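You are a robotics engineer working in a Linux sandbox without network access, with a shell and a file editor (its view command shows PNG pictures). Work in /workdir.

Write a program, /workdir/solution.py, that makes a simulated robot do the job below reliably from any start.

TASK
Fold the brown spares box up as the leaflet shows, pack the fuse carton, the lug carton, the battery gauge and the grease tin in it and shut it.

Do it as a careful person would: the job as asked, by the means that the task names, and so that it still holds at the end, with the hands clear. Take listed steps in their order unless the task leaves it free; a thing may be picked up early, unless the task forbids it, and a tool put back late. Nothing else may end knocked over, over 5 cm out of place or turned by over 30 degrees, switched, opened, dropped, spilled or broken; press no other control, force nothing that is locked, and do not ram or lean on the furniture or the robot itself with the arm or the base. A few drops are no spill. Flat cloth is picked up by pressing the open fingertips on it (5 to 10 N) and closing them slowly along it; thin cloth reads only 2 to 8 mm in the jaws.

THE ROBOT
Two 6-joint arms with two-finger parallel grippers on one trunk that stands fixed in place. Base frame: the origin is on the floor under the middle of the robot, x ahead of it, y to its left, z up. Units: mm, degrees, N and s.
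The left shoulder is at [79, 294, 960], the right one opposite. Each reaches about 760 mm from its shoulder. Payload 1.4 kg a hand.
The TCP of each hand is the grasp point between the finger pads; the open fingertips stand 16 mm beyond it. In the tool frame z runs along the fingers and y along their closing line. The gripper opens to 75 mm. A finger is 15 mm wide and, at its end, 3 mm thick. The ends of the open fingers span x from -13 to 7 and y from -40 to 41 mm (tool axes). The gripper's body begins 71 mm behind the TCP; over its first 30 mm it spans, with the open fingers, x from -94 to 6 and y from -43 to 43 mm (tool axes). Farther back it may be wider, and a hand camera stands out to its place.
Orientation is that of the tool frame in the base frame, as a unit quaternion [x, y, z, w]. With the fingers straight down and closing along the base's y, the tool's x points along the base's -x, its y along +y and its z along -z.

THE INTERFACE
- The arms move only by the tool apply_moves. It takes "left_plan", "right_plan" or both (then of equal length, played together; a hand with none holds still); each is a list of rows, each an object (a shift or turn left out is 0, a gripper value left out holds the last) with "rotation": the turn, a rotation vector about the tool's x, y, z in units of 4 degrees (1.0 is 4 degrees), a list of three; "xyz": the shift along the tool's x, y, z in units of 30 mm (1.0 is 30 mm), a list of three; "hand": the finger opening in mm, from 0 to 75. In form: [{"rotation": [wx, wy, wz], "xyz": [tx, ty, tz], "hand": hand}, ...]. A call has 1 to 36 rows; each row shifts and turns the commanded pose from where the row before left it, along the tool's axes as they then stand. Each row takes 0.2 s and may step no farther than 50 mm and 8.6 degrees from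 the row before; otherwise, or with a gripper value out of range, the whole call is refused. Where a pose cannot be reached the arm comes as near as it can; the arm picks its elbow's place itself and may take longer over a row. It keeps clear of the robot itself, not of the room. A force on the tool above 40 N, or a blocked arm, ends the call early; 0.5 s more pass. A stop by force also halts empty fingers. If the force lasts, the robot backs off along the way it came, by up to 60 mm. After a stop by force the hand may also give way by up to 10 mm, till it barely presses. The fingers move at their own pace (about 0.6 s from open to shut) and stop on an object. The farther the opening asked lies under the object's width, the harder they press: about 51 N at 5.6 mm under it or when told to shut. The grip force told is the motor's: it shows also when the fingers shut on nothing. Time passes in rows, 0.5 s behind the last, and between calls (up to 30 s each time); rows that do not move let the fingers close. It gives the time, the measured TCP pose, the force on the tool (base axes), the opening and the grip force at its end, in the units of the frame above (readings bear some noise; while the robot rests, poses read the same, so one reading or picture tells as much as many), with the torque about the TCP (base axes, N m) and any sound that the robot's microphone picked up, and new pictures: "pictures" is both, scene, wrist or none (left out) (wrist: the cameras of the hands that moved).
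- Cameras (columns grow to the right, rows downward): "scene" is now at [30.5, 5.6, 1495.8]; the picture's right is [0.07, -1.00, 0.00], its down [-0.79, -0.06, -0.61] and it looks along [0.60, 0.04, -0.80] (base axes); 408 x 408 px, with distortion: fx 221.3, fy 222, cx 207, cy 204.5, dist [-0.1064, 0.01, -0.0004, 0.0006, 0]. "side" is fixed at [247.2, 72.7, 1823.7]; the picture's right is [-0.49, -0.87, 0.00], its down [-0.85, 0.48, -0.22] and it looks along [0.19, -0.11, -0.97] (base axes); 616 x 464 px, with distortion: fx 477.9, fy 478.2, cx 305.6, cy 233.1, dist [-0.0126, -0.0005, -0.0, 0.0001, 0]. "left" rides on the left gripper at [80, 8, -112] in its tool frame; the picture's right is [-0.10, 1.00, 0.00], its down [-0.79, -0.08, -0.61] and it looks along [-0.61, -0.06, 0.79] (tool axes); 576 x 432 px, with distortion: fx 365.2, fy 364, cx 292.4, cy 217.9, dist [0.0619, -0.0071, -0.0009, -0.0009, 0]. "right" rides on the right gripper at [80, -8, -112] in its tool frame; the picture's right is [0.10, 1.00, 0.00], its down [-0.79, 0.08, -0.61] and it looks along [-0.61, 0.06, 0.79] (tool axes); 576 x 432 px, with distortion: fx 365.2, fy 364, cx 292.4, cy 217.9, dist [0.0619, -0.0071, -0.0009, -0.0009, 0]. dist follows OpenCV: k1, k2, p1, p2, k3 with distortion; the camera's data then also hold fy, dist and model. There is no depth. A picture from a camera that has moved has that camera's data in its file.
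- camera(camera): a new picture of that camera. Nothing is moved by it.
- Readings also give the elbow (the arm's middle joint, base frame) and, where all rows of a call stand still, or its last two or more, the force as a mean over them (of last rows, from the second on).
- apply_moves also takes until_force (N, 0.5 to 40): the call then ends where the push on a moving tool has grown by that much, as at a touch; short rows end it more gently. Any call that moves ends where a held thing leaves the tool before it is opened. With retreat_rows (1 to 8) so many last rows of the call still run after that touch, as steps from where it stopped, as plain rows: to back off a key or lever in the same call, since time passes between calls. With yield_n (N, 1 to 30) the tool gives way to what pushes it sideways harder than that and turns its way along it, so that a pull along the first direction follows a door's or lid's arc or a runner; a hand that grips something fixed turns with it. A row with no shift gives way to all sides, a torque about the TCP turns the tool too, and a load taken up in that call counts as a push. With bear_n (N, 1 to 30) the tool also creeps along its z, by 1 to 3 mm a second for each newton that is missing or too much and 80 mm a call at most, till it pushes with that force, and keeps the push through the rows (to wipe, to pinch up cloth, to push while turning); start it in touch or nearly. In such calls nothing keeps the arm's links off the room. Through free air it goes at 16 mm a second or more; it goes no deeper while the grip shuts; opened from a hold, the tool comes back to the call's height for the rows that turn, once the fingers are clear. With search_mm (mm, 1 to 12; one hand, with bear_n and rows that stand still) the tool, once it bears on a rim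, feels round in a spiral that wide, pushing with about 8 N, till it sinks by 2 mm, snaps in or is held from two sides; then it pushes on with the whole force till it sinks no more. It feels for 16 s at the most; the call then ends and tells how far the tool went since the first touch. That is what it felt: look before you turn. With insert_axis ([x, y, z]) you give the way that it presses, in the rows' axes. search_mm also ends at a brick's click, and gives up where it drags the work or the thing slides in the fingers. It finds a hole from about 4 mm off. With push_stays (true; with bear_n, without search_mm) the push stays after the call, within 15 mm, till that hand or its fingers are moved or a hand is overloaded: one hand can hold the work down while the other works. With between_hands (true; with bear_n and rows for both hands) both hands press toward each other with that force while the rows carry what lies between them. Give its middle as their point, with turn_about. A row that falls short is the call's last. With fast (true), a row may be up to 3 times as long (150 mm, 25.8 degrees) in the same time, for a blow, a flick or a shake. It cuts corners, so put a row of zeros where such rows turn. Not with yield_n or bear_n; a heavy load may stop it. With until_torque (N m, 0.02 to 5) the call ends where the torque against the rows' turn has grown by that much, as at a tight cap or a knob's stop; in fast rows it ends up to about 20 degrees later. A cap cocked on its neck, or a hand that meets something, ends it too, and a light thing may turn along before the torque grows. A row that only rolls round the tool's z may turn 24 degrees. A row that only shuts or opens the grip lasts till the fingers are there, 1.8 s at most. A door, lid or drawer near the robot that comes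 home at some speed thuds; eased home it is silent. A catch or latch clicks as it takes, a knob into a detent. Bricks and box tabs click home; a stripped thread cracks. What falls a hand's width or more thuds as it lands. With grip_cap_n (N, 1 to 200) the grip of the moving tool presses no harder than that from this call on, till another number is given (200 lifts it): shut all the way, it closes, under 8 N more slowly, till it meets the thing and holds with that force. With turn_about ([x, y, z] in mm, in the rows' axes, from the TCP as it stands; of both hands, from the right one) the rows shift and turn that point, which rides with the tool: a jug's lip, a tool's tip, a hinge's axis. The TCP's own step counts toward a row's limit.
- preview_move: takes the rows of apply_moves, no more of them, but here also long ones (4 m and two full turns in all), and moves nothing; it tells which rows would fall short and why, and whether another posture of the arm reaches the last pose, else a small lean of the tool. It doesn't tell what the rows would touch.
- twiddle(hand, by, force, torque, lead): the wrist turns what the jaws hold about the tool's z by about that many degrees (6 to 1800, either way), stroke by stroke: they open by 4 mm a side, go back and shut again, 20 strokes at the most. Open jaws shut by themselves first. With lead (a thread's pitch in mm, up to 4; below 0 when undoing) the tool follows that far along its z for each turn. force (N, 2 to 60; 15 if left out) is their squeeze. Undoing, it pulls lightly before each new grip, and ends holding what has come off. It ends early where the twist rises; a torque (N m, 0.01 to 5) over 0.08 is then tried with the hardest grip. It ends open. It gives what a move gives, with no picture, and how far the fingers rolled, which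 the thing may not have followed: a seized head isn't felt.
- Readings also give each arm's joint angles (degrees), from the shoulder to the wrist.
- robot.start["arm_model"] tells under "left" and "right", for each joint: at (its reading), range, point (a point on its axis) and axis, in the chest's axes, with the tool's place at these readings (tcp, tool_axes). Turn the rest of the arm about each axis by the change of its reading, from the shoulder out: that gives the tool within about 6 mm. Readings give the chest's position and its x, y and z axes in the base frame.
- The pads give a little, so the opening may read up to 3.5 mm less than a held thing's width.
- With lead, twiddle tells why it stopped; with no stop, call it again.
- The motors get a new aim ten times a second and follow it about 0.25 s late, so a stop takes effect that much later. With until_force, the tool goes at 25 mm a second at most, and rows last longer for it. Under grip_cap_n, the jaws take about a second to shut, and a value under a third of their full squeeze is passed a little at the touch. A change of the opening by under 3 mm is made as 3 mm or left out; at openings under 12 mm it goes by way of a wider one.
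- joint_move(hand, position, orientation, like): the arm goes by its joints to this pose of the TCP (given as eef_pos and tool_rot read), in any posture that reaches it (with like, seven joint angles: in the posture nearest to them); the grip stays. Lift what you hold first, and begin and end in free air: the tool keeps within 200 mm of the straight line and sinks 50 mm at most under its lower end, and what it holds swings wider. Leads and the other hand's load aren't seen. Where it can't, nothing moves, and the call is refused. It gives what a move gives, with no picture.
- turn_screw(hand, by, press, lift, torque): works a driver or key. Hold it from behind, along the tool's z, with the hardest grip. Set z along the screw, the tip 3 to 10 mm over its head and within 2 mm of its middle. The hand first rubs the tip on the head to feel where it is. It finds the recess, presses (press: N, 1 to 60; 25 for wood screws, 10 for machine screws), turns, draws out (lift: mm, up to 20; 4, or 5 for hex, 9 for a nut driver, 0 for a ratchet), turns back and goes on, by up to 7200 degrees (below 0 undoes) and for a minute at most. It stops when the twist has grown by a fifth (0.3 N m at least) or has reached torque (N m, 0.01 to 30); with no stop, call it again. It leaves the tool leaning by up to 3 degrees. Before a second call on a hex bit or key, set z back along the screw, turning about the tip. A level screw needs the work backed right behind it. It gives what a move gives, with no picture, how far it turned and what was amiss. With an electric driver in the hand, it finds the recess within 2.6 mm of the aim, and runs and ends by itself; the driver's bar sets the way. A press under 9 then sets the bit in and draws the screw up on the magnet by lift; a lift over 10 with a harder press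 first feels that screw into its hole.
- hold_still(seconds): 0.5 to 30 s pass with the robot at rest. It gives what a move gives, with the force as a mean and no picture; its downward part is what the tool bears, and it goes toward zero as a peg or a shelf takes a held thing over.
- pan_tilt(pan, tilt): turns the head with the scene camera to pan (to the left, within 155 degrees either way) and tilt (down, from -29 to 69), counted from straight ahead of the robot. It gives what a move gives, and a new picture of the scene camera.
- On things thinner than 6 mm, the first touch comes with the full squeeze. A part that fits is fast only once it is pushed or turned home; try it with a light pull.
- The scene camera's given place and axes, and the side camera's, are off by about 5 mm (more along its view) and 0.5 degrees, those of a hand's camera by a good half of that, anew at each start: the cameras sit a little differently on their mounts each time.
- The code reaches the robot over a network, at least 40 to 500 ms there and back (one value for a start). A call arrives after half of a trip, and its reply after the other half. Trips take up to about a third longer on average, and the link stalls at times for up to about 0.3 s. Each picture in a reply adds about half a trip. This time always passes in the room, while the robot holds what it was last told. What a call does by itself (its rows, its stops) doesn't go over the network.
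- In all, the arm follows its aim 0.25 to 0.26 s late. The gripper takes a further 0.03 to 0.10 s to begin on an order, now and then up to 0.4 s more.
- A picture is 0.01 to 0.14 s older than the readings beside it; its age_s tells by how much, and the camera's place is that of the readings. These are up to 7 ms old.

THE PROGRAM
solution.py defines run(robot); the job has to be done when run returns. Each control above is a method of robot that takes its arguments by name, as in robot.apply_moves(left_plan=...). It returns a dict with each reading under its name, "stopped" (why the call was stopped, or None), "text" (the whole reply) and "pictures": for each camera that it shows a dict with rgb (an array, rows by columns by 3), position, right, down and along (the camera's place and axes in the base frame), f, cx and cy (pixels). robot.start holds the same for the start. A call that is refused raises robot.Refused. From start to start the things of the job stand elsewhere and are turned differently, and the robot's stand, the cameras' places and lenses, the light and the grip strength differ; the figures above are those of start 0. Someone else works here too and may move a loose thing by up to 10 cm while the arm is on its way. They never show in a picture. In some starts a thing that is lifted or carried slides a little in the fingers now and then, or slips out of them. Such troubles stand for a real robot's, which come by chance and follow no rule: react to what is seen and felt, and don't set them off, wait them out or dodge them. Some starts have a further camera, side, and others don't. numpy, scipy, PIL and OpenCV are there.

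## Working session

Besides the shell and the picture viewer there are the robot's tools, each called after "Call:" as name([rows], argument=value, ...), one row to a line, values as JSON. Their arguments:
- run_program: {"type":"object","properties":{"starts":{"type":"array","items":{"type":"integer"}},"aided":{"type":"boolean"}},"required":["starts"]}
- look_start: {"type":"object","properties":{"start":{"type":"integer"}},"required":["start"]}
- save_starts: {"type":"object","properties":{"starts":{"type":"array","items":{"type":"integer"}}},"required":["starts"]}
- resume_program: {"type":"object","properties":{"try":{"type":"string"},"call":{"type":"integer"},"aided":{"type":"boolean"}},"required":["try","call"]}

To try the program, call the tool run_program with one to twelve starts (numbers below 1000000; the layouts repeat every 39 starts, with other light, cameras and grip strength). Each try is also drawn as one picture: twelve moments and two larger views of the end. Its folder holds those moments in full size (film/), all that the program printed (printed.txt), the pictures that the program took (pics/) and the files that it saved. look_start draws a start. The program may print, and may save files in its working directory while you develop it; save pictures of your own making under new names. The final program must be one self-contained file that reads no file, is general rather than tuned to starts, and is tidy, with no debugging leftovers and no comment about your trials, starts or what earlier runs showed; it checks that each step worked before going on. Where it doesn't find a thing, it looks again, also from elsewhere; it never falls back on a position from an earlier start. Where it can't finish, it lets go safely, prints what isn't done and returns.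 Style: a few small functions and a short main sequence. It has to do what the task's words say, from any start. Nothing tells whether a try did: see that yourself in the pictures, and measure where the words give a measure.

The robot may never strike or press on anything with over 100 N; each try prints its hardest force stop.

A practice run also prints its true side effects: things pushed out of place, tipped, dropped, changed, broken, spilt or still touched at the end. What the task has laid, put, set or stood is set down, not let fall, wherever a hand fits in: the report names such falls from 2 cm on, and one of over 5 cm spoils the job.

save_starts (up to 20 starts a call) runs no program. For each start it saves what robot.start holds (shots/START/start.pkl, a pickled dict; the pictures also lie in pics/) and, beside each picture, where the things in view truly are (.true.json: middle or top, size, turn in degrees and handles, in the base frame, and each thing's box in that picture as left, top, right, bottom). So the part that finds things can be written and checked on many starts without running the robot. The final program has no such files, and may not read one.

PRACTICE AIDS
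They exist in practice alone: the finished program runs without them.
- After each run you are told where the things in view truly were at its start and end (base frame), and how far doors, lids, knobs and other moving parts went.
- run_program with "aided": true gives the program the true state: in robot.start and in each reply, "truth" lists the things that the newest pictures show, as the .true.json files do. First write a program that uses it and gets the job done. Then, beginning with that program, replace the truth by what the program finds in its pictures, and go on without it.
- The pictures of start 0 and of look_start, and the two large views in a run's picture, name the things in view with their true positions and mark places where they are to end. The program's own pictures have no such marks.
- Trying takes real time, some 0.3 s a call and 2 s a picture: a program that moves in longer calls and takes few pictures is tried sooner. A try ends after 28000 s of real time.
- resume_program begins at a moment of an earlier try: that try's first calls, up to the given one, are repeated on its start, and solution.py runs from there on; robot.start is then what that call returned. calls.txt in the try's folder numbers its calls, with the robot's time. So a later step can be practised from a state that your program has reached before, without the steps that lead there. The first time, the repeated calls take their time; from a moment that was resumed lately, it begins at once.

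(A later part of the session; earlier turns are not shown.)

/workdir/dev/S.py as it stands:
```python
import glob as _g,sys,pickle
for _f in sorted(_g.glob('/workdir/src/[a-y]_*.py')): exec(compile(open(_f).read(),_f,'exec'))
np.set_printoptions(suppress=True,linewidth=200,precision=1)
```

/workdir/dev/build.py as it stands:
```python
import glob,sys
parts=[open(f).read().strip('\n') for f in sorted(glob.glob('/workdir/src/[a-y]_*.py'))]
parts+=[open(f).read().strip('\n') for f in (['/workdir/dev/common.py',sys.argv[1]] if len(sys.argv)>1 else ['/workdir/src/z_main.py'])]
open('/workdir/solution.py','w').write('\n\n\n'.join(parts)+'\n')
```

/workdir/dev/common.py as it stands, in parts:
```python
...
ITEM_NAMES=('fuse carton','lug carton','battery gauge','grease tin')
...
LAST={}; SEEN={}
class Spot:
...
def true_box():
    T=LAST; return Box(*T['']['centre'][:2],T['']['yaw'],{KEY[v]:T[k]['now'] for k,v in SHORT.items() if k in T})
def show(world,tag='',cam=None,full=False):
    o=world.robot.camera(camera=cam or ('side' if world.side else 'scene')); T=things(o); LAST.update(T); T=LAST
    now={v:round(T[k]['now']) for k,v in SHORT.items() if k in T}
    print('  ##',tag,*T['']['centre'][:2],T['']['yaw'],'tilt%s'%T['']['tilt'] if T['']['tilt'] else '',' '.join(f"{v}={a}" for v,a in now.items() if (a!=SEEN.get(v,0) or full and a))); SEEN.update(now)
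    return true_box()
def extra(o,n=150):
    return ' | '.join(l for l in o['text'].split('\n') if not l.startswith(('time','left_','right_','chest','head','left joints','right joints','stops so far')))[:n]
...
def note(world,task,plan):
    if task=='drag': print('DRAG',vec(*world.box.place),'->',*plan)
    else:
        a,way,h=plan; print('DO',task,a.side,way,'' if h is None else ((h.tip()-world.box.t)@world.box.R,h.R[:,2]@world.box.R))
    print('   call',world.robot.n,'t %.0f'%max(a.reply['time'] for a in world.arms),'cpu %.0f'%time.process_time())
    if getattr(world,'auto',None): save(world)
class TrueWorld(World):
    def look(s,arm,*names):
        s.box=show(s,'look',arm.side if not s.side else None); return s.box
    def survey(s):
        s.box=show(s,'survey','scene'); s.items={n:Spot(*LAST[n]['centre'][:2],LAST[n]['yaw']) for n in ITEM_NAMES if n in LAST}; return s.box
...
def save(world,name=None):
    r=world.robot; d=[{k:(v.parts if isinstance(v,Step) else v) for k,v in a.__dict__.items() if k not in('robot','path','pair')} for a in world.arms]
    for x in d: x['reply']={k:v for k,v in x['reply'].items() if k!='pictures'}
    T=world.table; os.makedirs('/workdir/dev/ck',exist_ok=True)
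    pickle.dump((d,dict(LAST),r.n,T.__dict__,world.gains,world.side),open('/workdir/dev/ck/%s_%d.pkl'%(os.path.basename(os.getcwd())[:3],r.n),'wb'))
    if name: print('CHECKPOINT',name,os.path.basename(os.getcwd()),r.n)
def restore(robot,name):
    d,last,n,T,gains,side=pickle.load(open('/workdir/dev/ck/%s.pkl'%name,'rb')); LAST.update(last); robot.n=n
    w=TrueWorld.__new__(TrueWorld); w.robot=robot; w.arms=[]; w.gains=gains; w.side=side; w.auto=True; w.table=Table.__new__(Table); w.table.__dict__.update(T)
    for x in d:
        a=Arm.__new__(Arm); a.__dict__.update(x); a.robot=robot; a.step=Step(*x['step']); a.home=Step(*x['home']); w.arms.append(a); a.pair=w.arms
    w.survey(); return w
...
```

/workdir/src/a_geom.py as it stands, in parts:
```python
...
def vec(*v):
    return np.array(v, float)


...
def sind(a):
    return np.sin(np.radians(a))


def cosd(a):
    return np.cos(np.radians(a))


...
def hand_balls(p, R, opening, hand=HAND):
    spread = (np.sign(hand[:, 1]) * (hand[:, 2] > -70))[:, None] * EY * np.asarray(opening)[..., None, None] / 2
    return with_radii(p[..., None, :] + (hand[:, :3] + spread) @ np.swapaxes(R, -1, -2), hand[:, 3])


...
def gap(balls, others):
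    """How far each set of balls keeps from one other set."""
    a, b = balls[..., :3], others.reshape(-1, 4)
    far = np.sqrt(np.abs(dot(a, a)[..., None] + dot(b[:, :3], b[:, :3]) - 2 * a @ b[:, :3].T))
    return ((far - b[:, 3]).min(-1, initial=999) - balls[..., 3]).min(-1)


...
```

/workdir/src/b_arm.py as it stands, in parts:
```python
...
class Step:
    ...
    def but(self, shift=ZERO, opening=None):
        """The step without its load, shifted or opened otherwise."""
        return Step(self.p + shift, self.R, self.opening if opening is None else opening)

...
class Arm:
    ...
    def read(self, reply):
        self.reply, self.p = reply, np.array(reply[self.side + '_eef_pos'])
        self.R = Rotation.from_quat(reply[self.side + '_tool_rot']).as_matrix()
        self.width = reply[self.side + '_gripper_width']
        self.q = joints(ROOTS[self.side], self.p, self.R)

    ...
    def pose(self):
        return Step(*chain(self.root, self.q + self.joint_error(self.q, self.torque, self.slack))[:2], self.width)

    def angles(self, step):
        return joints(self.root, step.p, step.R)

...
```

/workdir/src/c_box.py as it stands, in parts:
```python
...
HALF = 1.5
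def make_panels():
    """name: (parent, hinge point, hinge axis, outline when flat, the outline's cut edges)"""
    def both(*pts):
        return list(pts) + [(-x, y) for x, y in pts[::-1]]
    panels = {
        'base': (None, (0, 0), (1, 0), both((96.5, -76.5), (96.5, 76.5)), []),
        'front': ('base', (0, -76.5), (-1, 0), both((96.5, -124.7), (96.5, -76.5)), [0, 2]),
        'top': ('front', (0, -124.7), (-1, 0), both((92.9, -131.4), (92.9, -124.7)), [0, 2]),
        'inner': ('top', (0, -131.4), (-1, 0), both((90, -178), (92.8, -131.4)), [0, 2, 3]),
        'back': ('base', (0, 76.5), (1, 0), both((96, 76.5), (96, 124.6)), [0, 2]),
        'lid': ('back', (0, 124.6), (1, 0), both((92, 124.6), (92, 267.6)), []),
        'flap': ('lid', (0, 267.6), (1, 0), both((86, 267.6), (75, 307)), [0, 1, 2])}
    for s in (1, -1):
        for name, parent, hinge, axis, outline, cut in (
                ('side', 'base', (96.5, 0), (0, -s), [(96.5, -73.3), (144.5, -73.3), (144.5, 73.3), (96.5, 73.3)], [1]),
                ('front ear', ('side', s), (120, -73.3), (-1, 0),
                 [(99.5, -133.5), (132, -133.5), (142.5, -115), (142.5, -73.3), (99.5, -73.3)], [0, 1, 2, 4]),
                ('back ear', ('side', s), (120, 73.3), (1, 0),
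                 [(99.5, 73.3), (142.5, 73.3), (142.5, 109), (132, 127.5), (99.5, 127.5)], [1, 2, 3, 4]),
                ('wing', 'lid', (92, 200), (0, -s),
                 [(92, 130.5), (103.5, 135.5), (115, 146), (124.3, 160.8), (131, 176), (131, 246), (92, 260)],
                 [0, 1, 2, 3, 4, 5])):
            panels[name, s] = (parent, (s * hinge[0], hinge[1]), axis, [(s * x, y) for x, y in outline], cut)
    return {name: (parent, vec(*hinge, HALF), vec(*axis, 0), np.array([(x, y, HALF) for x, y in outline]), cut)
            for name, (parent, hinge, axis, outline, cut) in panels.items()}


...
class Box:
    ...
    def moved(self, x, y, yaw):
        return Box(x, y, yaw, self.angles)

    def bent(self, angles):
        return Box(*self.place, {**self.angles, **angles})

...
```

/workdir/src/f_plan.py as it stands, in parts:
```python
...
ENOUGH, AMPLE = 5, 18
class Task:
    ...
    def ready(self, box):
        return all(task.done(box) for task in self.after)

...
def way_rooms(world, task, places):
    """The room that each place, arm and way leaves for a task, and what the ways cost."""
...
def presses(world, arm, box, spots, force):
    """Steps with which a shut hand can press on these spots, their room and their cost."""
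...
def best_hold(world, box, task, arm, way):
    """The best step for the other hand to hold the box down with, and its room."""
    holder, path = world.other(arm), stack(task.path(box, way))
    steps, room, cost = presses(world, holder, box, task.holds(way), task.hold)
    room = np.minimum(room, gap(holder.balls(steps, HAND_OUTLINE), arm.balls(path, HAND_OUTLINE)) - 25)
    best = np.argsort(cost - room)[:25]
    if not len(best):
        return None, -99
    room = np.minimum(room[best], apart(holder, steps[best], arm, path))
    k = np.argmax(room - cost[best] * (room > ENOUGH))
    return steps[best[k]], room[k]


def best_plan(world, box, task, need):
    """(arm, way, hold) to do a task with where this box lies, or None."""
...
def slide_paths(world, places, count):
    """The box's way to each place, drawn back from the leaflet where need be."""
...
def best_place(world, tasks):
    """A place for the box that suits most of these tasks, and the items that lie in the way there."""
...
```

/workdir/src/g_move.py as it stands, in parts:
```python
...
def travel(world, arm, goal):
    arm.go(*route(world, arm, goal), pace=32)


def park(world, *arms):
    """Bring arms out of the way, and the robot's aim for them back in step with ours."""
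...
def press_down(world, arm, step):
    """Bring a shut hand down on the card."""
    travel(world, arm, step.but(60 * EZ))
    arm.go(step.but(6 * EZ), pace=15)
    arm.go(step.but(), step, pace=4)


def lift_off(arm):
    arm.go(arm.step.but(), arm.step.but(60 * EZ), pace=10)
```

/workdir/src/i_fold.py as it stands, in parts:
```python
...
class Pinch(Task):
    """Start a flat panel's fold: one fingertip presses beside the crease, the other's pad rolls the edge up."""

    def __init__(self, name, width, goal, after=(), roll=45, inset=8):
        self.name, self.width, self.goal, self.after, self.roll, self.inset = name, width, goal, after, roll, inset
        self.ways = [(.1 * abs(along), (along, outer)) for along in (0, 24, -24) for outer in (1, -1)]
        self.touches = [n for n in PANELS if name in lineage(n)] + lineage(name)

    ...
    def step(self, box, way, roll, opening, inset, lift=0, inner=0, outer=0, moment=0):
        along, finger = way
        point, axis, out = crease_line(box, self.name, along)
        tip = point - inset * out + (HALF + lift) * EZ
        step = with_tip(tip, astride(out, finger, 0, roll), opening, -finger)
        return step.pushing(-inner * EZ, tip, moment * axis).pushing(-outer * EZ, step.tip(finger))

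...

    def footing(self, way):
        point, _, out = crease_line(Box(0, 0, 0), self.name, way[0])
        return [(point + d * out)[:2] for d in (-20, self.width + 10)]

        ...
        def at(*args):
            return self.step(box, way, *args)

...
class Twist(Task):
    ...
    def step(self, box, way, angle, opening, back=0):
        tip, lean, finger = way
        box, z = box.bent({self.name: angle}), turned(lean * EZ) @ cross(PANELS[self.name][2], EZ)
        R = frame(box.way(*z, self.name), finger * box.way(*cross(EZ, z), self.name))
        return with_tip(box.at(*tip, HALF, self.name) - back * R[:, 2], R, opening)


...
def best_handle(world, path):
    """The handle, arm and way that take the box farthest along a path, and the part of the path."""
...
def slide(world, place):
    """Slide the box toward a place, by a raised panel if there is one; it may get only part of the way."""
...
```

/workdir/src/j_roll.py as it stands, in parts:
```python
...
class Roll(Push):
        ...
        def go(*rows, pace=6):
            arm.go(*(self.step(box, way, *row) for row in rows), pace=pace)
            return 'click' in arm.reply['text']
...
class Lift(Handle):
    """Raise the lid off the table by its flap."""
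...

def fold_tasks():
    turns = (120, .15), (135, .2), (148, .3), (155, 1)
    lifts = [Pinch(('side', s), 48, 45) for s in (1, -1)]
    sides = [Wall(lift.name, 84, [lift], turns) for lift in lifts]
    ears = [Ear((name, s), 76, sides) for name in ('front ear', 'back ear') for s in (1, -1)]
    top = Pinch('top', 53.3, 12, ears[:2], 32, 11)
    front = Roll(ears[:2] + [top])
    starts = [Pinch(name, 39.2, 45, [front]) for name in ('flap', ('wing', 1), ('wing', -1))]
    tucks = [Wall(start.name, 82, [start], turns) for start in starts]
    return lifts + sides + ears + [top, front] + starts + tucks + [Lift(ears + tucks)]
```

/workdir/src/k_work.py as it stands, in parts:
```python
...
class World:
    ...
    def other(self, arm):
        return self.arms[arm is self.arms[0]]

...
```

```bash
cd /workdir && dev/p 200 | sed 's/np.float64//g; s/array//g' | tail -n +91 | grep -v "look [-0-9. ]*$" | tail -62
```

```text
  ## look 528.0 44.0 111.0  lbe=85
DO lifting the right wing left (0, -1) 
   call 1322 t 2846 cpu 8
   !! 1327 left hand out of reach, approached as far as the arm can: row 7 (row 7: the arm would meet the robot's body; short by 9.
again: a move was cut short: out of reach
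  ## survey 522.0 49.0 109.0  
DO lifting the right wing left (0, -1) 
   call 1333 t 2876 cpu 8
   !! 1338 left hand out of reach, approached as far as the arm can: row 6 (row 6: the arm would meet the robot's body; short by 5.
again: a move was cut short: out of reach
  ## survey 519.0 50.0 109.0  
DO lifting the right wing right (24, 1) 
   call 1344 t 2905 cpu 8
DO lifting the right wing right (24, 1) 
   call 1392 t 3008 cpu 8
  ## look 527.0 41.0 112.0  lw=66
DO lifting the right wing right (24, 1) 
   call 1440 t 3110 cpu 8
DO lifting the right wing right (24, 1) 
   call 1488 t 3212 cpu 9
  ## look 537.0 35.0 113.0  flap=66
DO lifting the right wing right (24, 1) 
   call 1536 t 3314 cpu 9
DO lifting the right wing right (0, 1) 
   call 1584 t 3416 cpu 9
  ## look 539.0 36.0 111.0  rw=1
  ## look 541.0 36.0 111.0  rw=12
  ## look 543.0 35.0 112.0  rw=28
  ## look 545.0 34.0 113.0  rw=66
DO folding the flap left (([  0. , 286.6]), -30, 1) 
   call 1632 t 3518 cpu 10
  ## look 543.0 41.0 114.0  flap=90
DO folding the right wing right (([111., 200.]), 0, -1) 
   call 1645 t 3576 cpu 10
  ## look 546.0 37.0 115.0  rw=89
DO folding the left wing right (([-111.,  200.]), -30, 1) 
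   call 1658 t 3633 cpu 10
  ## look 550.0 28.0 114.0  lw=91
DO raising the lid left (([  0. , 286.6]), -45, 1) (([-45.,  30.,   3.]), ([ 0.1, -0.2, -1. ]))
   call 1671 t 3687 cpu 10
  ## look 550.0 27.0 114.0 tilt3 ls=89
  ## look 554.0 24.0 113.0 tilt2 lbe=86 bw=19 flap=85
  ## end 554.0 24.0 113.0  iw=98 wt=81 fw=90 rfe=90 lfe=92 rbe=87 lbe=86 rs=90 ls=89 bw=19 flap=85 rw=89 lw=91
CHECKPOINT lifted 052_start0 1688
```

```bash
cd /workdir && python3 - <<'EOF'
p='src/c_box.py'; s=open(p).read(); s=s.replace("('wing', 'lid', (92, 200)","('wing', 'lid', (92, 211)"); open(p,'w').write(s)
p='src/i_fold.py'; s=open(p).read()
s=s.replace("after=(), roll=45, inset=8):","after=(), roll=45, inset=8, shift=24):").replace("for along in (0, 24, -24) for outer","for along in (0, shift, -shift) for outer"); open(p,'w').write(s)
p='src/j_roll.py'; s=open(p).read()
s=s.replace("Pinch(name, 39.2, 45, [front])","Pinch(name, 39.2, 45, [front], shift=15)")
s=s.replace('''def fold_tasks():''','''class Raise(Push):
    """Push the lid on till the back wall stands."""
    hold, end = 10, 1
    touches = 'back', 'lid', 'flap'
    STATES = (32, 8, 45), (50, 12, 40), (70, 14, 32), (86, 15, 25), (90, 26, 25)

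    def __init__(self, after):
        self.after = after

    def __str__(self):
        return 'raising the back wall'

    def done(self, box):
        return box.angles['back'] > 45

    def row(self, back, lid, lean, force=0):
        """The fingertip 14 mm under the lid's far corner, pushing square to the lid."""
        def way(angle):
            return vec(-cosd(angle), sind(angle))
        face = max(back + lid, 80 + lean / 1.5)
        tip = 48.1 * way(back) + 143 * way(back + lid) - 14 * way(80 + lean / 1.5 if face < 111 else face) - 3 * way(face + 90)
        return tip[0], tip[1] + HALF, lean, 0, *force * way(max(back + lid, 45) + 90)

    def rows(self, box):
        inward, up, lean = self.row(box.angles['back'] if self.ready(box) else 20, box.angles['lid'], 45)[:3]
        return [(inward - 35, up + 40, lean), (inward - 25, up, lean), (inward, up, lean)] + [
            self.row(*state, 1.6) for state in self.STATES]

    def path(self, box, way):
        return [self.step(box, way, *row) for row in self.rows(box)]

    def swept(self, box):
        return box.bent({'back': 90, 'lid': 35})

    def holds(self, way):
        return [(x, y) for y in (0, -20, 20) for x in (0, 40, -40)]


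def fold_tasks():''').replace("+ [Lift(ears + tucks)]","+ [lift, Raise([lift])]").replace("    return lifts + sides","    lift = Lift(ears + tucks)\n    return lifts + sides")
open(p,'w').write(s)
p='src/f_plan.py'; s=open(p).read()
s=s.replace("""    def footing(self, way):
        \"\"\"Points""","""    def swept(self, box):
        \"\"\"The box as it comes nearest to the hand that holds it down.\"\"\"
        return box

    def footing(self, way):
        \"\"\"Points""")
s=s.replace("steps, room, cost = presses(world, holder, box, task.holds(way), task.hold)","steps, room, cost = presses(world, holder, task.swept(box), task.holds(way), task.hold)")
open(p,'w').write(s)
EOF
cat > dev/t21.py <<'EOF'
def shut_row(back,lid,lean,r=129,mb=None,ml=.25):
    d=lambda t:vec(-cosd(t),sind(t)); T=48.1*d(back); C=T+r*d(back+lid)-3*d(back+lid+90)
    F=np.linalg.solve(np.array([[C[1],-C[0]],[(C-T)[1],-(C-T)[0]]]),1000*vec(.25*(back-52)/38 if mb is None else mb,ml))
    return (C[0],C[1]+1.5,lean,0,*F)
def trial(robot):
    w=restore(robot,'052_1688'); R=Raise([])
    R.path=lambda box,way:[R.step(box,way,*r) for r in R.rows(box)+[shut_row(90,50,20),shut_row(85,95,10)]]
    for i in range(3):
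        plan=best_plan(w,w.box,R,ENOUGH)
        if plan: break
        place,_=best_place(w,[R]); print('DRAG',place); slide(w,place); w.survey()
    note(w,R,plan); arm,way,hold=plan
    press_down(w,w.other(arm),hold); travel(w,arm,R.path(w.box,way)[0]); box=w.look(arm)
    def st(tag=''):
        t=(arm.pose().tip(-way[1])-box.at(0,76.5))@box.R*(1,-1,1); e=(arm.step.tip(-way[1])-box.at(0,76.5))@box.R*(1,-1,1)
        print(tag,'aim',e[1:],'F',(arm.step.force@box.R*(1,-1,1))[1:],'tip',t[1:],extra(arm.reply,60),end=''); show(w)
    for r in R.rows(box)[1:]: arm.go(R.step(box,way,*r),pace=8); st()
    save(w,'up'); lift_off(w.other(arm)); park(w,w.other(arm)); st('free')
    for s in ((90,42,22),(88,58,20),(84,74,16),(81,86,12),(80,93,10),(82,97,10),(85,96,10)):
        arm.go(R.step(box,way,*shut_row(*s)),pace=8); st()
    r=shut_row(88,93,10); arm.go(R.step(box,way,*r[:4],2,-8),pace=5); st(); arm.go(R.step(box,way,*r[:4],5,-12),pace=5); st(); save(w,'pressed')
    lift_off(arm); st('off'); robot.hold_still(seconds=10); show(w,'end',full=True)
EOF
python3 dev/build.py dev/t21.py
```

```text
(no output)
```

Call:
resume_program(try="052_start0", call=1688, aided=true)

```text
start 0: the program ran to its end; ended at 3744 s after 1 calls; force stops 1, the hardest at 40 N; side effects: none; picture: runs/053_start0/film.png
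truly, at the start (base frame, mm): brown spares box middle [416.0, 65.0, 741.0], turned -169.0 degrees; fuse carton middle [366.0, 419.0, 749.0], turned 59.0 degrees; brown spares box inside top [416.0, 64.0, 743.0], turned -169.0 degrees; lug carton middle [524.0, 359.0, 750.0], turned -31.0 degrees; battery gauge middle [457.0, -380.0, 750.0], turned 108.0 degrees; grease tin middle [522.0, -293.0, 749.0], turned 139.0 degrees; brown spares box inner wall middle [385.0, 217.0, 741.0], turned to 0.0 degrees (shut 90.0, open 0.0); brown spares box wall top middle [390.0, 191.0, 741.0], turned to -0.0 degrees (shut 90.0, open 0.0); brown spares box front wall middle [396.0, 164.0, 741.0], turned to -0.0 degrees (shut 90.0, open 0.0); brown spares box right front ear middle [277.0, 142.0, 741.0], turned to -0.0 degrees (shut 90.0, open 0.0); brown spares box right side middle [297.0, 42.0, 741.0], turned to 0.0 degrees (shut 90.0, open 0.0); brown spares box left front ear middle [514.0, 189.0, 741.0], turned to -0.0 degrees (shut 90.0, open 0.0); brown spares box left side middle [534.0, 89.0, 741.0], turned to 0.0 degrees (shut 90.0, open 0.0); brown spares box back wall middle [435.0, -33.0, 741.0], turned to -0.0 degrees (shut 90.0, open 0.0); brown spares box right back ear middle [317.0, -57.0, 741.0], turned to 0.0 degrees (shut 90.0, open 0.0); brown spares box left back ear middle [553.0, -9.0, 741.0], turned to 0.0 degrees (shut 90.0, open 0.0)
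truly, at the end (base frame, mm): brown spares box middle [554.0, 24.0, 741.0], turned 113.0 degrees; fuse carton middle [366.0, 419.0, 749.0], turned 59.0 degrees; brown spares box inside top [553.0, 24.0, 743.0], turned 113.0 degrees; lug carton middle [524.0, 359.0, 750.0], turned -31.0 degrees; battery gauge middle [457.0, -380.0, 750.0], turned 108.0 degrees; grease tin middle [522.0, -293.0, 749.0], turned 139.0 degrees; brown spares box left lid wing middle [417.0, -133.0, 798.0], turned to 91.2 degrees (shut 90.0, open 0.0); brown spares box lid flap middle [321.0, -74.0, 821.0], turned to 84.7 degrees (shut 90.0, open 0.0)
truly, parts that move: brown spares box inner wall turns from 90 (shut) to 0 (open) degrees: 0 at the start, 0 to 98.8 on the way, 98 at the end; brown spares box wall top turns from 90 (shut) to 0 (open) degrees: -0 at the start, -0 to 81 on the way, 81 at the end; brown spares box front wall turns from 90 (shut) to 0 (open) degrees: -0 at the start, -0 to 89.5 on the way, 89.5 at the end; brown spares box right front ear turns from 90 (shut) to 0 (open) degrees: -0 at the start, -0 to -0 on the way, -0 at the end; brown spares box right side turns from 90 (shut) to 0 (open) degrees: 0 at the start, 0 to 90.3 on the way, 89.7 at the end; brown spares box left front ear turns from 90 (shut) to 0 (open) degrees: -0 at the start, -0 to -0 on the way, -0 at the end; brown spares box left side turns from 90 (shut) to 0 (open) degrees: 0 at the start, 0 to 90.5 on the way, 88.6 at the end; brown spares box back wall turns from 90 (shut) to 0 (open) degrees: -0 at the start, -0.2 to 55.7 on the way, 18.8 at the end
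```

```bash
cd /workdir; dev/p 200 | sed 's/np.float64//g; s/array//g' | head -50
```

```text
  ## survey 554.0 24.0 113.0  iw=98 wt=81 fw=90 rfe=90 lfe=92 rbe=87 lbe=86 rs=90 ls=89 bw=19 flap=85 rw=89 lw=91
Traceback (most recent call last):
  File "solution.py", line 1557, in run
    try: trial(Counted(robot))
         ~~~~~^^^^^^^^^^^^^^^^
  File "solution.py", line 1573, in trial
    place,_=best_place(w,[R]); print('DRAG',place); slide(w,place); w.survey()
            ~~~~~~~~~~^^^^^^^
  File "solution.py", line 889, in best_place
    raise Trouble('there is no place on the table where the arms can do the next fold')
<run_path>.Trouble: there is no place on the table where the arms can do the next fold
```

```bash
cd /workdir
cat > dev/off.py <<'EOF'
exec(open('/workdir/dev/S.py').read()); exec(open('/workdir/dev/common.py').read())
class Dummy:
    n=0
def offline(name):
    f=TrueWorld.survey
    def survey(s):
        s.box=true_box(); s.items={n:Spot(*LAST[n]['centre'][:2],LAST[n]['yaw']) for n in ITEM_NAMES if n in LAST}
    TrueWorld.survey=survey; return restore(Dummy(),name)
EOF
cd dev; cat > /tmp/a.py <<'EOF'
exec(open('off.py').read())
exec(open('t21.py').read())
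w=offline('052_1688'); R=Raise([]); box=w.box.moved(0,0,0)
for r in R.rows(box)+[shut_row(90,50,20),shut_row(85,95,10)]:
    s=R.step(box,(0,1,0),*r); print(np.array(r),box.gap(hand_balls(s.p,s.R,0),R.touches))
for yaw in (0,45,90,135,180):
  for x in (300,400,500):
    print(yaw,x,[int(way_rooms(w,R,vec(x,y,yaw)[None])[0].max()) for y in (-200,-100,0,100,200)])
EOF
python3 /tmp/a.py
```

```text
[-223.8   90.    45. ] 101.78731544376714
[-213.8   50.    45. ] 88.39290272930344
[-188.8   50.    45. ] 68.6518907204256
[-157.9  106.8   45.     0.     1.1    1.1] 70.47889133292524
[-104.9  152.1   40.     0.     1.4    0.8] 97.18049813067773
[-37.1 175.8  32.    0.    1.6   0.2] 134.71460962104382
[ 19.4 176.5  25.    0.    1.6  -0.3] 132.65968551523372
[ 53.9 166.9  25.    0.    1.4  -0.7] 131.91578004985374
[ 96.9 134.8  20.    0.    0.   -2.6] 96.67550328852299
[124.8  52.4  10.    0.   -0.5  -1.9] 18.98403136794842
0 300 [22, 22, 22, 19, 4]
0 400 [30, 30, 30, 30, -3]
0 500 [-99, 27, 30, 27, -99]
45 300 [-40, -99, -51, -51, -50]
45 400 [-33, -33, -40, -40, -40]
45 500 [-23, 6, 10, 10, 10]
90 300 [-40, -50, -51, -99, -40]
90 400 [-51, -40, -40, -40, -40]
90 500 [-40, -40, -40, -40, -40]
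135 300 [-50, -51, -51, -99, -40]
135 400 [-40, -40, -40, -33, -33]
135 500 [10, 10, 10, 10, -23]
180 300 [14, 22, 22, 22, 22]
180 400 [8, 30, 30, 30, 30]
180 500 [-99, 30, 30, 30, -99]
```

```bash
cd /workdir/dev; cat > /tmp/a.py <<'EOF'
exec(open('off.py').read())
w=offline('052_1688'); R=Raise([])
for pl in ((400,50,180),(450,50,170),(480,0,165),(500,50,150),(400,0,180)):
    p=best_plan(w,w.box.moved(*pl),R,ENOUGH); print(pl,p and (p[0].side,p[1],(p[2].tip()-w.box.moved(*pl).t)@w.box.moved(*pl).R,p[2].R[:,2]@w.box.moved(*pl).R))
print(best_place(w,[R]))
print(len(best_handle(w,slide_paths(w,vec(450,50,170)[None],31)[0])[-1]))
EOF
python3 /tmp/a.py
```

```text
(400, 50, 180) ('right', (0, -1, 0), array([40., -0.,  3.]), array([-0.4,  0.4, -0.9]))
(450, 50, 170) ('right', (0, -1, 0), array([0., 0., 3.]), array([-0.1,  0.5, -0.9]))
(480, 0, 165) ('right', (0, -1, 0), array([0., 0., 3.]), array([-0.1,  0.5, -0.9]))
(500, 50, 150) ('right', (0, -1, 0), array([0., 0., 3.]), array([-0.2,  0.4, -0.9]))
(400, 0, 180) ('right', (0, -1, 0), array([40., -0.,  3.]), array([-0.4,  0.4, -0.9]))
(array([520.,   0., 143.]), [])
31
```

```bash
cd /workdir && python3 - <<'EOF'
p='dev/t21.py'; s=open(p).read()
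i=s.index("    R.path=lambda"); j=s.index("    note(w,R,plan)")
s=s[:i]+"    slide(w,vec(440,50,172)); w.survey(); plan=best_plan(w,w.box,R,ENOUGH)\n"+s[j:]
open(p,'w').write(s)
EOF
python3 dev/build.py dev/t21.py
```

```text
(no output)
```

Call:
resume_program(try="052_start0", call=1688, aided=true)

```text
start 0: the program ran to its end; ended at 3848 s after 57 calls; force stops 0; side effects: none; picture: runs/054_start0/film.png
truly, at the start (base frame, mm): brown spares box middle [416.0, 65.0, 741.0], turned -169.0 degrees; fuse carton middle [366.0, 419.0, 749.0], turned 59.0 degrees; brown spares box inside top [416.0, 64.0, 743.0], turned -169.0 degrees; lug carton middle [524.0, 359.0, 750.0], turned -31.0 degrees; battery gauge middle [457.0, -380.0, 750.0], turned 108.0 degrees; grease tin middle [522.0, -293.0, 749.0], turned 139.0 degrees; brown spares box inner wall middle [385.0, 217.0, 741.0], turned to 0.0 degrees (shut 90.0, open 0.0); brown spares box wall top middle [390.0, 191.0, 741.0], turned to -0.0 degrees (shut 90.0, open 0.0); brown spares box front wall middle [396.0, 164.0, 741.0], turned to -0.0 degrees (shut 90.0, open 0.0); brown spares box right front ear middle [277.0, 142.0, 741.0], turned to -0.0 degrees (shut 90.0, open 0.0); brown spares box right side middle [297.0, 42.0, 741.0], turned to 0.0 degrees (shut 90.0, open 0.0); brown spares box left front ear middle [514.0, 189.0, 741.0], turned to -0.0 degrees (shut 90.0, open 0.0); brown spares box left side middle [534.0, 89.0, 741.0], turned to 0.0 degrees (shut 90.0, open 0.0); brown spares box back wall middle [435.0, -33.0, 741.0], turned to -0.0 degrees (shut 90.0, open 0.0); brown spares box right back ear middle [317.0, -57.0, 741.0], turned to 0.0 degrees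 (shut 90.0, open 0.0); brown spares box left back ear middle [553.0, -9.0, 741.0], turned to 0.0 degrees (shut 90.0, open 0.0)
truly, at the end (base frame, mm): brown spares box middle [434.0, 60.0, 741.0], turned 173.0 degrees; fuse carton middle [366.0, 419.0, 749.0], turned 59.0 degrees; lug carton middle [524.0, 359.0, 750.0], turned -31.0 degrees; battery gauge middle [457.0, -380.0, 750.0], turned 108.0 degrees; grease tin middle [522.0, -293.0, 749.0], turned 139.0 degrees; brown spares box right back ear middle [355.0, -6.0, 765.0], turned to 87.2 degrees (shut 90.0, open 0.0); brown spares box right side middle [338.0, 72.0, 766.0], turned to 90.0 degrees (shut 90.0, open 0.0); brown spares box back wall middle [421.0, -39.0, 750.0], turned to 19.8 degrees (shut 90.0, open 0.0); brown spares box inner wall middle [443.0, 129.0, 767.0], turned to 97.9 degrees (shut 90.0, open 0.0); brown spares box wall top middle [443.0, 132.0, 790.0], turned to 81.1 degrees (shut 90.0, open 0.0); brown spares box front wall middle [444.0, 136.0, 766.0], turned to 89.5 degrees (shut 90.0, open 0.0); brown spares box right lid wing middle [319.0, -113.0, 800.0], turned to 89.2 degrees (shut 90.0, open 0.0); brown spares box left side middle [530.0, 47.0, 766.0], turned to 88.7 degrees (shut 90.0, open 0.0); brown spares box lid middle [410.0, -128.0, 782.0], turned to -0.3 degrees (shut 90.0, open 0.0); brown spares box left lid wing middle [501.0, -137.0, 800.0], turned to 91.2 degrees (shut 90.0, open 0.0); brown spares box lid flap middle [402.0, -188.0, 824.0], turned to 92.6 degrees (shut 90.0, open 0.0)
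truly, parts that move: brown spares box inner wall turns from 90 (shut) to 0 (open) degrees: 0 at the start, 0 to 98 on the way, 97.9 at the end; brown spares box wall top turns from 90 (shut) to 0 (open) degrees: -0 at the start, -0 to 81.1 on the way, 81.1 at the end; brown spares box front wall turns from 90 (shut) to 0 (open) degrees: -0 at the start, -0 to 89.5 on the way, 89.5 at the end; brown spares box right front ear turns from 90 (shut) to 0 (open) degrees: -0 at the start, -0 to -0 on the way, -0 at the end; brown spares box right side turns from 90 (shut) to 0 (open) degrees: 0 at the start, 0 to 90.1 on the way, 90 at the end; brown spares box left front ear turns from 90 (shut) to 0 (open) degrees: -0 at the start, -0 to -0 on the way, -0 at the end; brown spares box left side turns from 90 (shut) to 0 (open) degrees: 0 at the start, 0 to 88.7 on the way, 88.7 at the end; brown spares box back wall turns from 90 (shut) to 0 (open) degrees: -0 at the start, -0 to 20.2 on the way, 19.8 at the end
```

```bash
cd /workdir; dev/p 200 | sed 's/np.float64//g; s/array//g' | head -50
```

```text
  ## survey 554.0 24.0 113.0  iw=98 wt=81 fw=90 rfe=90 lfe=92 rbe=87 lbe=86 rs=90 ls=89 bw=19 flap=85 rw=89 lw=91
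  ## look 554.0 24.0 113.0  
  ## look 436.0 60.0 173.0  bw=18 lid=-1
  ## survey 436.0 60.0 173.0  
DO raising the back wall right (0, -1, 0) (([40.,  0.,  3.]), ([-0.1,  0.5, -0.9]))
   call 1701 t 3777 cpu 1
  ## look 436.0 60.0 173.0  
 aim [-215.1   46.2] F [-0.  0.] tip [-218.    44.6]   ##  436.0 60.0 173.0  
 aim [-190.1   46.2] F [-0.  0.] tip [-192.2   46.8]   ##  436.0 60.0 173.0  
 aim [-157.9  106.8] F [1.1 1.1] tip [-155.2  114.4]   ##  436.0 60.0 173.0  bw=20 lid=0 flap=93
 aim [-104.9  152.1] F [1.4 0.8] tip [-102.  159.]   ##  436.0 60.0 173.0  
 aim [-37.1 175.8] F [1.6 0.2] tip [-34.  180.3]   ##  436.0 60.0 173.0  
 aim [ 19.4 176.5] F [ 1.6 -0.3] tip [ 22.9 180.1]   ##  436.0 60.0 173.0  
 aim [ 53.9 166.9] F [ 1.4 -0.7] tip [ 55.6 168.1]   ##  436.0 60.0 173.0  
CHECKPOINT up 054_start0 1720
free aim [ 53.9 166.9] F [ 1.4 -0.7] tip [ 56.4 168.4]   ##  436.0 59.0 173.0  
 aim [ 84.1 147.5] F [-0. -3.] tip [ 73.5 135.2]   ##  436.0 59.0 173.0  
 aim [103.6 124.2] F [-0.2 -2.5] tip [ 92.2 114.1]   ##  436.0 59.0 173.0  
 aim [113.5 100.4] F [-0.6 -2.4] tip [70.6 43.3]   ##  436.0 59.0 173.0  
 aim [117.5  80.9] F [-0.9 -2.2] tip [49.4 10.5]   ##  436.0 59.0 173.0  
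 aim [119.3  67.6] F [-1.  -2.1] tip [45.3  4.5]   ##  436.0 59.0 173.0  
 aim [122.2  54.4] F [-0.8 -2. ] tip [46.6  3.7]   ##  436.0 59.0 173.0  
 aim [124.8  50.2] F [-0.5 -1.9] tip [46.8  3.4]   ##  436.0 60.0 173.0  
 aim [127.4  50.3] F [ 2. -8.] tip [47.1  3.1]   ##  436.0 60.0 173.0  
 aim [127.4  50.3] F [  5. -12.] tip [47.8  3.5]   ##  435.0 60.0 173.0  
CHECKPOINT pressed 054_start0 1741
off aim [127.4 110.3] F [-0.  0.] tip [39.9 12.2]   ##  434.0 60.0 173.0  
  ## end 434.0 60.0 173.0  iw=98 wt=81 fw=90 rfe=90 lfe=92 rbe=87 lbe=86 rs=90 ls=89 bw=20 flap=93 rw=89 lw=91
```

```bash
cd /workdir && python3 - <<'EOF'
p='src/j_roll.py'; s=open(p).read()
s=s.replace("""        face = max(back + lid, 80 + lean / 1.5)
        tip = 48.1 * way(back) + 143 * way(back + lid) - 14 * way(80 + lean / 1.5 if face < 111 else face) - 3 * way(face + 90)
""","""        face = max(back + lid, 105 - lean)
        tip = 48.1 * way(back) + 143 * way(back + lid) - 20 * way(face) - 3 * way(face + 90)
""").replace("14 mm under","20 mm under").replace("(inward - 35, up + 40, lean), (inward - 25, up, lean), (inward, up, lean)]","(inward - 45, up + 30, lean), (inward - 25, up, lean), (inward, up, lean, 0, .7, 0)]").replace("max(back + lid, 45) + 90","max(back + lid, 50) + 90")
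open(p,'w').write(s)
p='dev/t21.py'; s=open(p).read()
s=s.replace("restore(robot,'052_1688')","restore(robot,'054_1701')").replace("slide(w,vec(440,50,172)); w.survey(); ","").replace("r=129","r=123")
open(p,'w').write(s)
EOF
python3 dev/build.py dev/t21.py
```

```text
(no output)
```

Call:
resume_program(try="054_start0", call=1701, aided=true)

```text
start 0: the program ran to its end; ended at 3848 s after 45 calls; force stops 0; side effects: none; picture: runs/055_start0/film.png
truly, at the start (base frame, mm): brown spares box middle [416.0, 65.0, 741.0], turned -169.0 degrees; fuse carton middle [366.0, 419.0, 749.0], turned 59.0 degrees; brown spares box inside top [416.0, 64.0, 743.0], turned -169.0 degrees; lug carton middle [524.0, 359.0, 750.0], turned -31.0 degrees; battery gauge middle [457.0, -380.0, 750.0], turned 108.0 degrees; grease tin middle [522.0, -293.0, 749.0], turned 139.0 degrees; brown spares box inner wall middle [385.0, 217.0, 741.0], turned to 0.0 degrees (shut 90.0, open 0.0); brown spares box wall top middle [390.0, 191.0, 741.0], turned to -0.0 degrees (shut 90.0, open 0.0); brown spares box front wall middle [396.0, 164.0, 741.0], turned to -0.0 degrees (shut 90.0, open 0.0); brown spares box right front ear middle [277.0, 142.0, 741.0], turned to -0.0 degrees (shut 90.0, open 0.0); brown spares box right side middle [297.0, 42.0, 741.0], turned to 0.0 degrees (shut 90.0, open 0.0); brown spares box left front ear middle [514.0, 189.0, 741.0], turned to -0.0 degrees (shut 90.0, open 0.0); brown spares box left side middle [534.0, 89.0, 741.0], turned to 0.0 degrees (shut 90.0, open 0.0); brown spares box back wall middle [435.0, -33.0, 741.0], turned to -0.0 degrees (shut 90.0, open 0.0); brown spares box right back ear middle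 [317.0, -57.0, 741.0], turned to 0.0 degrees (shut 90.0, open 0.0); brown spares box left back ear middle [553.0, -9.0, 741.0], turned to 0.0 degrees (shut 90.0, open 0.0)
truly, at the end (base frame, mm): brown spares box middle [436.0, 330.0, 760.0], turned -169.0 degrees; fuse carton middle [366.0, 419.0, 749.0], turned 59.0 degrees; brown spares box inside top [436.0, 329.0, 761.0], turned -169.0 degrees; lug carton middle [524.0, 359.0, 750.0], turned -31.0 degrees; battery gauge middle [457.0, -380.0, 750.0], turned 108.0 degrees; grease tin middle [522.0, -293.0, 749.0], turned 139.0 degrees; brown spares box right lid wing middle [384.0, 120.0, 766.0], turned to 89.2 degrees (shut 90.0, open 0.0); brown spares box lid flap middle [487.0, 69.0, 779.0], turned to 84.7 degrees (shut 90.0, open 0.0); brown spares box lid middle [475.0, 139.0, 754.0], turned to 4.9 degrees (shut 90.0, open 0.0); brown spares box right back ear middle [382.0, 231.0, 766.0], turned to 65.7 degrees (shut 90.0, open 0.0); brown spares box back wall middle [456.0, 233.0, 747.0], turned to 9.2 degrees (shut 90.0, open 0.0); brown spares box left lid wing middle [564.0, 156.0, 778.0], turned to 91.2 degrees (shut 90.0, open 0.0); brown spares box wall top middle [420.0, 393.0, 820.0], turned to 78.1 degrees (shut 90.0, open 0.0); brown spares box front wall middle [420.0, 401.0, 796.0], turned to 89.5 degrees (shut 90.0, open 0.0); brown spares box inner wall middle [421.0, 393.0, 796.0], turned to 100.8 degrees (shut 90.0, open 0.0); brown spares box right side middle [340.0, 307.0, 778.0], turned to 88.5 degrees (shut 90.0, open 0.0)
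truly, parts that move: brown spares box inner wall turns from 90 (shut) to 0 (open) degrees: 0 at the start, 0 to 100.8 on the way, 100.8 at the end; brown spares box wall top turns from 90 (shut) to 0 (open) degrees: -0 at the start, -0 to 81.1 on the way, 78.1 at the end; brown spares box front wall turns from 90 (shut) to 0 (open) degrees: -0 at the start, -0 to 89.5 on the way, 89.5 at the end; brown spares box right front ear turns from 90 (shut) to 0 (open) degrees: -0 at the start, -0 to -0 on the way, -0 at the end; brown spares box right side turns from 90 (shut) to 0 (open) degrees: 0 at the start, 0 to 90.1 on the way, 88.5 at the end; brown spares box left front ear turns from 90 (shut) to 0 (open) degrees: -0 at the start, -0 to -0 on the way, -0 at the end; brown spares box left side turns from 90 (shut) to 0 (open) degrees: 0 at the start, 0 to 88.7 on the way, 88.7 at the end; brown spares box back wall turns from 90 (shut) to 0 (open) degrees: -0 at the start, -0 to 90.5 on the way, 9.2 at the end
```

```bash
cd /workdir; dev/p 200 | sed 's/np.float64//g; s/array//g' | head -50
```

```text
  ## survey 436.0 60.0 173.0  iw=98 wt=81 fw=90 rfe=90 lfe=92 rbe=87 lbe=86 rs=90 ls=89 bw=18 lid=-1 flap=85 rw=89 lw=91
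DO raising the back wall right (0, -1, 0) (([40.,  0.,  3.]), ([-0.1,  0.5, -0.9]))
   call 1702 t 3777 cpu 0
  ## look 436.0 60.0 173.0  
 aim [-200.    39.5] F [-0.  0.] tip [-202.2   38.2]   ##  436.0 60.0 173.0  
 aim [-175.    39.5] F [0.7 0. ] tip [-175.    41.7]   ##  436.0 60.0 173.0  
 aim [-142.9  100.1] F [1.2 1. ] tip [-139.4  108.4]   ##  436.0 60.0 173.0  bw=37 lid=4
 aim [-92.3 145.2] F [1.4 0.8] tip [-92.3 148. ]   ##  436.0 60.0 173.0  bw=53 lid=8
 aim [-32.3 168.7] F [1.6 0.2] tip [-33.5 170. ]   ##  436.0 60.0 173.0  rbe=88 bw=73 lid=9
 aim [ 17.2 170.8] F [ 1.6 -0.3] tip [ 16.8 172. ]   ##  436.0 60.0 173.0  lbe=90 bw=90
 aim [ 51.2 161.5] F [ 1.4 -0.7] tip [ 48.1 162.5]   ##  436.0 60.0 173.0  lid=23
CHECKPOINT up 055_start0 1721
free aim [ 51.2 161.5] F [ 1.4 -0.7] tip [ 49.3 162.9]   ##  436.0 331.0 -167.0 tilt10 iw=101 wt=78 rbe=66 rs=88 bw=9 lid=6
 aim [ 80.1 143. ] F [ 0.  -3.1] tip [ 69.7 130.8]   ##  436.0 332.0 -167.0 tilt10 
 aim [ 98.6 120.8] F [-0.2 -2.6] tip [ 87.5 110.2]   ##  436.0 332.0 -167.0 tilt10 
 aim [107.9  98.2] F [-0.6 -2.5] tip [95.  88.2]   ##  436.0 332.0 -167.0 tilt10 
 aim [111.6  79.6] F [-0.9 -2.3] tip [53.5 17.1]   ##  436.0 330.0 -169.0 tilt11 lid=5
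 aim [113.4  66.8] F [-1.  -2.2] tip [44.3  2. ]   ##  436.0 331.0 -169.0 tilt10 
 aim [116.2  54.3] F [-0.8 -2.1] tip [45.5  1.2]   ##  436.0 330.0 -169.0 tilt10 
 aim [118.8  50.3] F [-0.5 -2. ] tip [45.8  0.9]   ##  436.0 330.0 -169.0 tilt10 
 aim [121.4  50.4] F [ 2. -8.] tip [45.6  0.9]   ##  436.0 330.0 -169.0 tilt10 
 aim [121.4  50.4] F [  5. -12.] tip [46.5  1.4]   ##  436.0 330.0 -169.0 tilt10 
CHECKPOINT pressed 055_start0 1742
off aim [121.4 110.4] F [-0.  0.] tip [39.4 16.2]   ##  436.0 330.0 -169.0 tilt10 
  ## end 436.0 330.0 -169.0 tilt10 iw=101 wt=78 fw=90 rfe=90 lfe=92 rbe=66 lbe=90 rs=88 ls=89 bw=9 lid=5 flap=85 rw=89 lw=91
```

```bash
cd /workdir && python3 - <<'EOF'
p='dev/t21.py'; s=open(p).read()
i=s.index("def trial")
s=s[:i]+'''def trial(robot):
    w=restore(robot,'055_1721'); R=Raise([]); arm=w.arms[1]; way=(0,-1,0); h=w.arms[0]; box=w.box
    def st(tag=''):
        t=(arm.pose().tip(-way[1])-box.at(0,76.5))@box.R*(1,-1,1); e=(arm.step.tip(-way[1])-box.at(0,76.5))@box.R*(1,-1,1)
        print(tag,'aim',e[1:],'F',(arm.step.force@box.R*(1,-1,1))[1:],'tip',t[1:],extra(arm.reply,60),end=''); show(w)
    arm.go(R.step(box,way,*shut_row(90,33,22)[:4],.2,-3.5),pace=6); st()
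    h.go(h.step.but(),pace=4); st('eased'); h.go(h.step.but(-40*h.step.R[:,2])); h.go(h.step.but(-40*h.step.R[:,2]+box.way(0,-60))); st('free')
    for s in ((90,45,22),(88,58,20),(84,74,16),(81,86,12),(80,93,10),(82,97,10),(85,96,10)):
        arm.go(R.step(box,way,*shut_row(*s)),pace=8); st()
    r=shut_row(88,93,10); arm.go(R.step(box,way,*r[:4],2,-8),pace=5); st(); arm.go(R.step(box,way,*r[:4],5,-12),pace=5); st(); save(w,'pressed')
    lift_off(arm); st('off'); robot.hold_still(seconds=10); show(w,'end',full=True)
'''
open(p,'w').write(s)
EOF
python3 dev/build.py dev/t21.py
```

```text
(no output)
```

Call:
resume_program(try="055_start0", call=1721, aided=true)

```text
start 0: the program ran to its end; ended at 3847 s after 30 calls; force stops 0; side effects: none; picture: runs/056_start0/film.png
truly, at the start (base frame, mm): brown spares box middle [416.0, 65.0, 741.0], turned -169.0 degrees; fuse carton middle [366.0, 419.0, 749.0], turned 59.0 degrees; brown spares box inside top [416.0, 64.0, 743.0], turned -169.0 degrees; lug carton middle [524.0, 359.0, 750.0], turned -31.0 degrees; battery gauge middle [457.0, -380.0, 750.0], turned 108.0 degrees; grease tin middle [522.0, -293.0, 749.0], turned 139.0 degrees; brown spares box inner wall middle [385.0, 217.0, 741.0], turned to 0.0 degrees (shut 90.0, open 0.0); brown spares box wall top middle [390.0, 191.0, 741.0], turned to -0.0 degrees (shut 90.0, open 0.0); brown spares box front wall middle [396.0, 164.0, 741.0], turned to -0.0 degrees (shut 90.0, open 0.0); brown spares box right front ear middle [277.0, 142.0, 741.0], turned to -0.0 degrees (shut 90.0, open 0.0); brown spares box right side middle [297.0, 42.0, 741.0], turned to 0.0 degrees (shut 90.0, open 0.0); brown spares box left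 front ear middle [514.0, 189.0, 741.0], turned to -0.0 degrees (shut 90.0, open 0.0); brown spares box left side middle [534.0, 89.0, 741.0], turned to 0.0 degrees (shut 90.0, open 0.0); brown spares box back wall middle [435.0, -33.0, 741.0], turned to -0.0 degrees (shut 90.0, open 0.0); brown spares box right back ear middle [317.0, -57.0, 741.0], turned to 0.0 degrees (shut 90.0, open 0.0); brown spares box left back ear middle [553.0, -9.0, 741.0], turned to 0.0 degrees (shut 90.0, open 0.0)
truly, at the end (base frame, mm): brown spares box middle [462.0, 327.0, 753.0], turned 169.0 degrees; fuse carton middle [366.0, 419.0, 749.0], turned 59.0 degrees; brown spares box inside top [462.0, 326.0, 754.0], turned 169.0 degrees; lug carton middle [529.0, 400.0, 750.0], turned -10.0 degrees; battery gauge middle [457.0, -380.0, 750.0], turned 108.0 degrees; grease tin middle [522.0, -293.0, 749.0], turned 139.0 degrees; brown spares box lid middle [426.0, 152.0, 802.0], turned to 8.7 degrees (shut 90.0, open 0.0); brown spares box right lid wing middle [338.0, 178.0, 819.0], turned to 89.2 degrees (shut 90.0, open 0.0); brown spares box lid flap middle [417.0, 106.0, 858.0], turned to 92.7 degrees (shut 90.0, open 0.0); brown spares box back wall middle [443.0, 232.0, 752.0], turned to 33.7 degrees (shut 90.0, open 0.0); brown spares box left lid wing middle [518.0, 142.0, 819.0], turned to 91.2 degrees (shut 90.0, open 0.0); brown spares box right back ear middle [379.0, 266.0, 766.0], turned to 88.0 degrees (shut 90.0, open 0.0); brown spares box right side middle [367.0, 343.0, 777.0], turned to 90.0 degrees (shut 90.0, open 0.0); brown spares box left side middle [556.0, 305.0, 777.0], turned to 88.7 degrees (shut 90.0, open 0.0); brown spares box wall top middle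 [475.0, 392.0, 812.0], turned to 81.1 degrees (shut 90.0, open 0.0); brown spares box inner wall middle [475.0, 391.0, 788.0], turned to 97.9 degrees (shut 90.0, open 0.0)
truly, parts that move: brown spares box inner wall turns from 90 (shut) to 0 (open) degrees: 0 at the start, 0 to 98 on the way, 97.9 at the end; brown spares box wall top turns from 90 (shut) to 0 (open) degrees: -0 at the start, -0 to 81.1 on the way, 81.1 at the end; brown spares box front wall turns from 90 (shut) to 0 (open) degrees: -0 at the start, -0 to 89.5 on the way, 89.5 at the end; brown spares box right front ear turns from 90 (shut) to 0 (open) degrees: -0 at the start, -0 to -0 on the way, -0 at the end; brown spares box right side turns from 90 (shut) to 0 (open) degrees: 0 at the start, 0 to 90 on the way, 90 at the end; brown spares box left front ear turns from 90 (shut) to 0 (open) degrees: -0 at the start, -0 to -0 on the way, -0 at the end; brown spares box left side turns from 90 (shut) to 0 (open) degrees: 0 at the start, 0 to 88.7 on the way, 88.7 at the end; brown spares box back wall turns from 90 (shut) to 0 (open) degrees: -0 at the start, -0 to 90.5 on the way, 33.7 at the end
```

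```bash
cd /workdir; dev/p 200 | sed 's/np.float64//g; s/array//g' | head -50
```

```text
  ## survey 436.0 60.0 173.0  iw=98 wt=81 fw=90 rfe=90 lfe=92 rbe=88 lbe=90 rs=90 ls=89 bw=90 lid=23 flap=85 rw=89 lw=91
 aim [ 64.5 154.4] F [ 0.2 -3.5] tip [ 52.9 145.9]   ##  436.0 60.0 173.0  lid=28
eased aim [ 64.5 154.4] F [ 0.2 -3.5] tip [ 52.8 145.7]   ##  446.0 129.0 172.0  bw=73 lid=15
free aim [ 64.5 154.4] F [ 0.2 -3.5] tip [ 53.  145.4]   ##  447.0 166.0 173.0  bw=62 lid=14
 aim [ 84.9 138.7] F [ 0.  -2.9] tip [ 72.7 128.3]   ##  452.0 203.0 173.0  bw=57 lid=13
 aim [ 98.6 120.8] F [-0.2 -2.6] tip [ 86.9 111.6]   ##  456.0 248.0 173.0  bw=48 lid=11
 aim [107.9  98.2] F [-0.6 -2.5] tip [94.6 88.9]   ##  461.0 261.0 173.0  lid=12
 aim [111.6  79.6] F [-0.9 -2.3] tip [51.5 15.6]   ##  462.0 319.0 169.0 tilt15 bw=30 lid=9 flap=97
 aim [113.4  66.8] F [-1.  -2.2] tip [42.9  2. ]   ##  461.0 320.0 168.0 tilt22 flap=96
 aim [116.2  54.3] F [-0.8 -2.1] tip [44.3  0.9]   ##  461.0 320.0 169.0 tilt22 flap=95
 aim [118.8  50.3] F [-0.5 -2. ] tip [44.3  0.6]   ##  461.0 320.0 169.0 tilt22 
 aim [121.4  50.4] F [ 2. -8.] tip [44.3  1. ]   ##  461.0 321.0 169.0 tilt22 
 aim [121.4  50.4] F [  5. -12.] tip [45.   1.3]   ##  461.0 321.0 169.0 tilt23 bw=31
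CHECKPOINT pressed 056_start0 1747
off aim [121.4 110.4] F [-0.  0.] tip [39.7 15.7]   ##  462.0 327.0 169.0 tilt8 bw=34 flap=93
  ## end 462.0 327.0 169.0 tilt8 iw=98 wt=81 fw=90 rfe=90 lfe=92 rbe=88 lbe=90 rs=90 ls=89 bw=34 lid=9 flap=93 rw=89 lw=91
```

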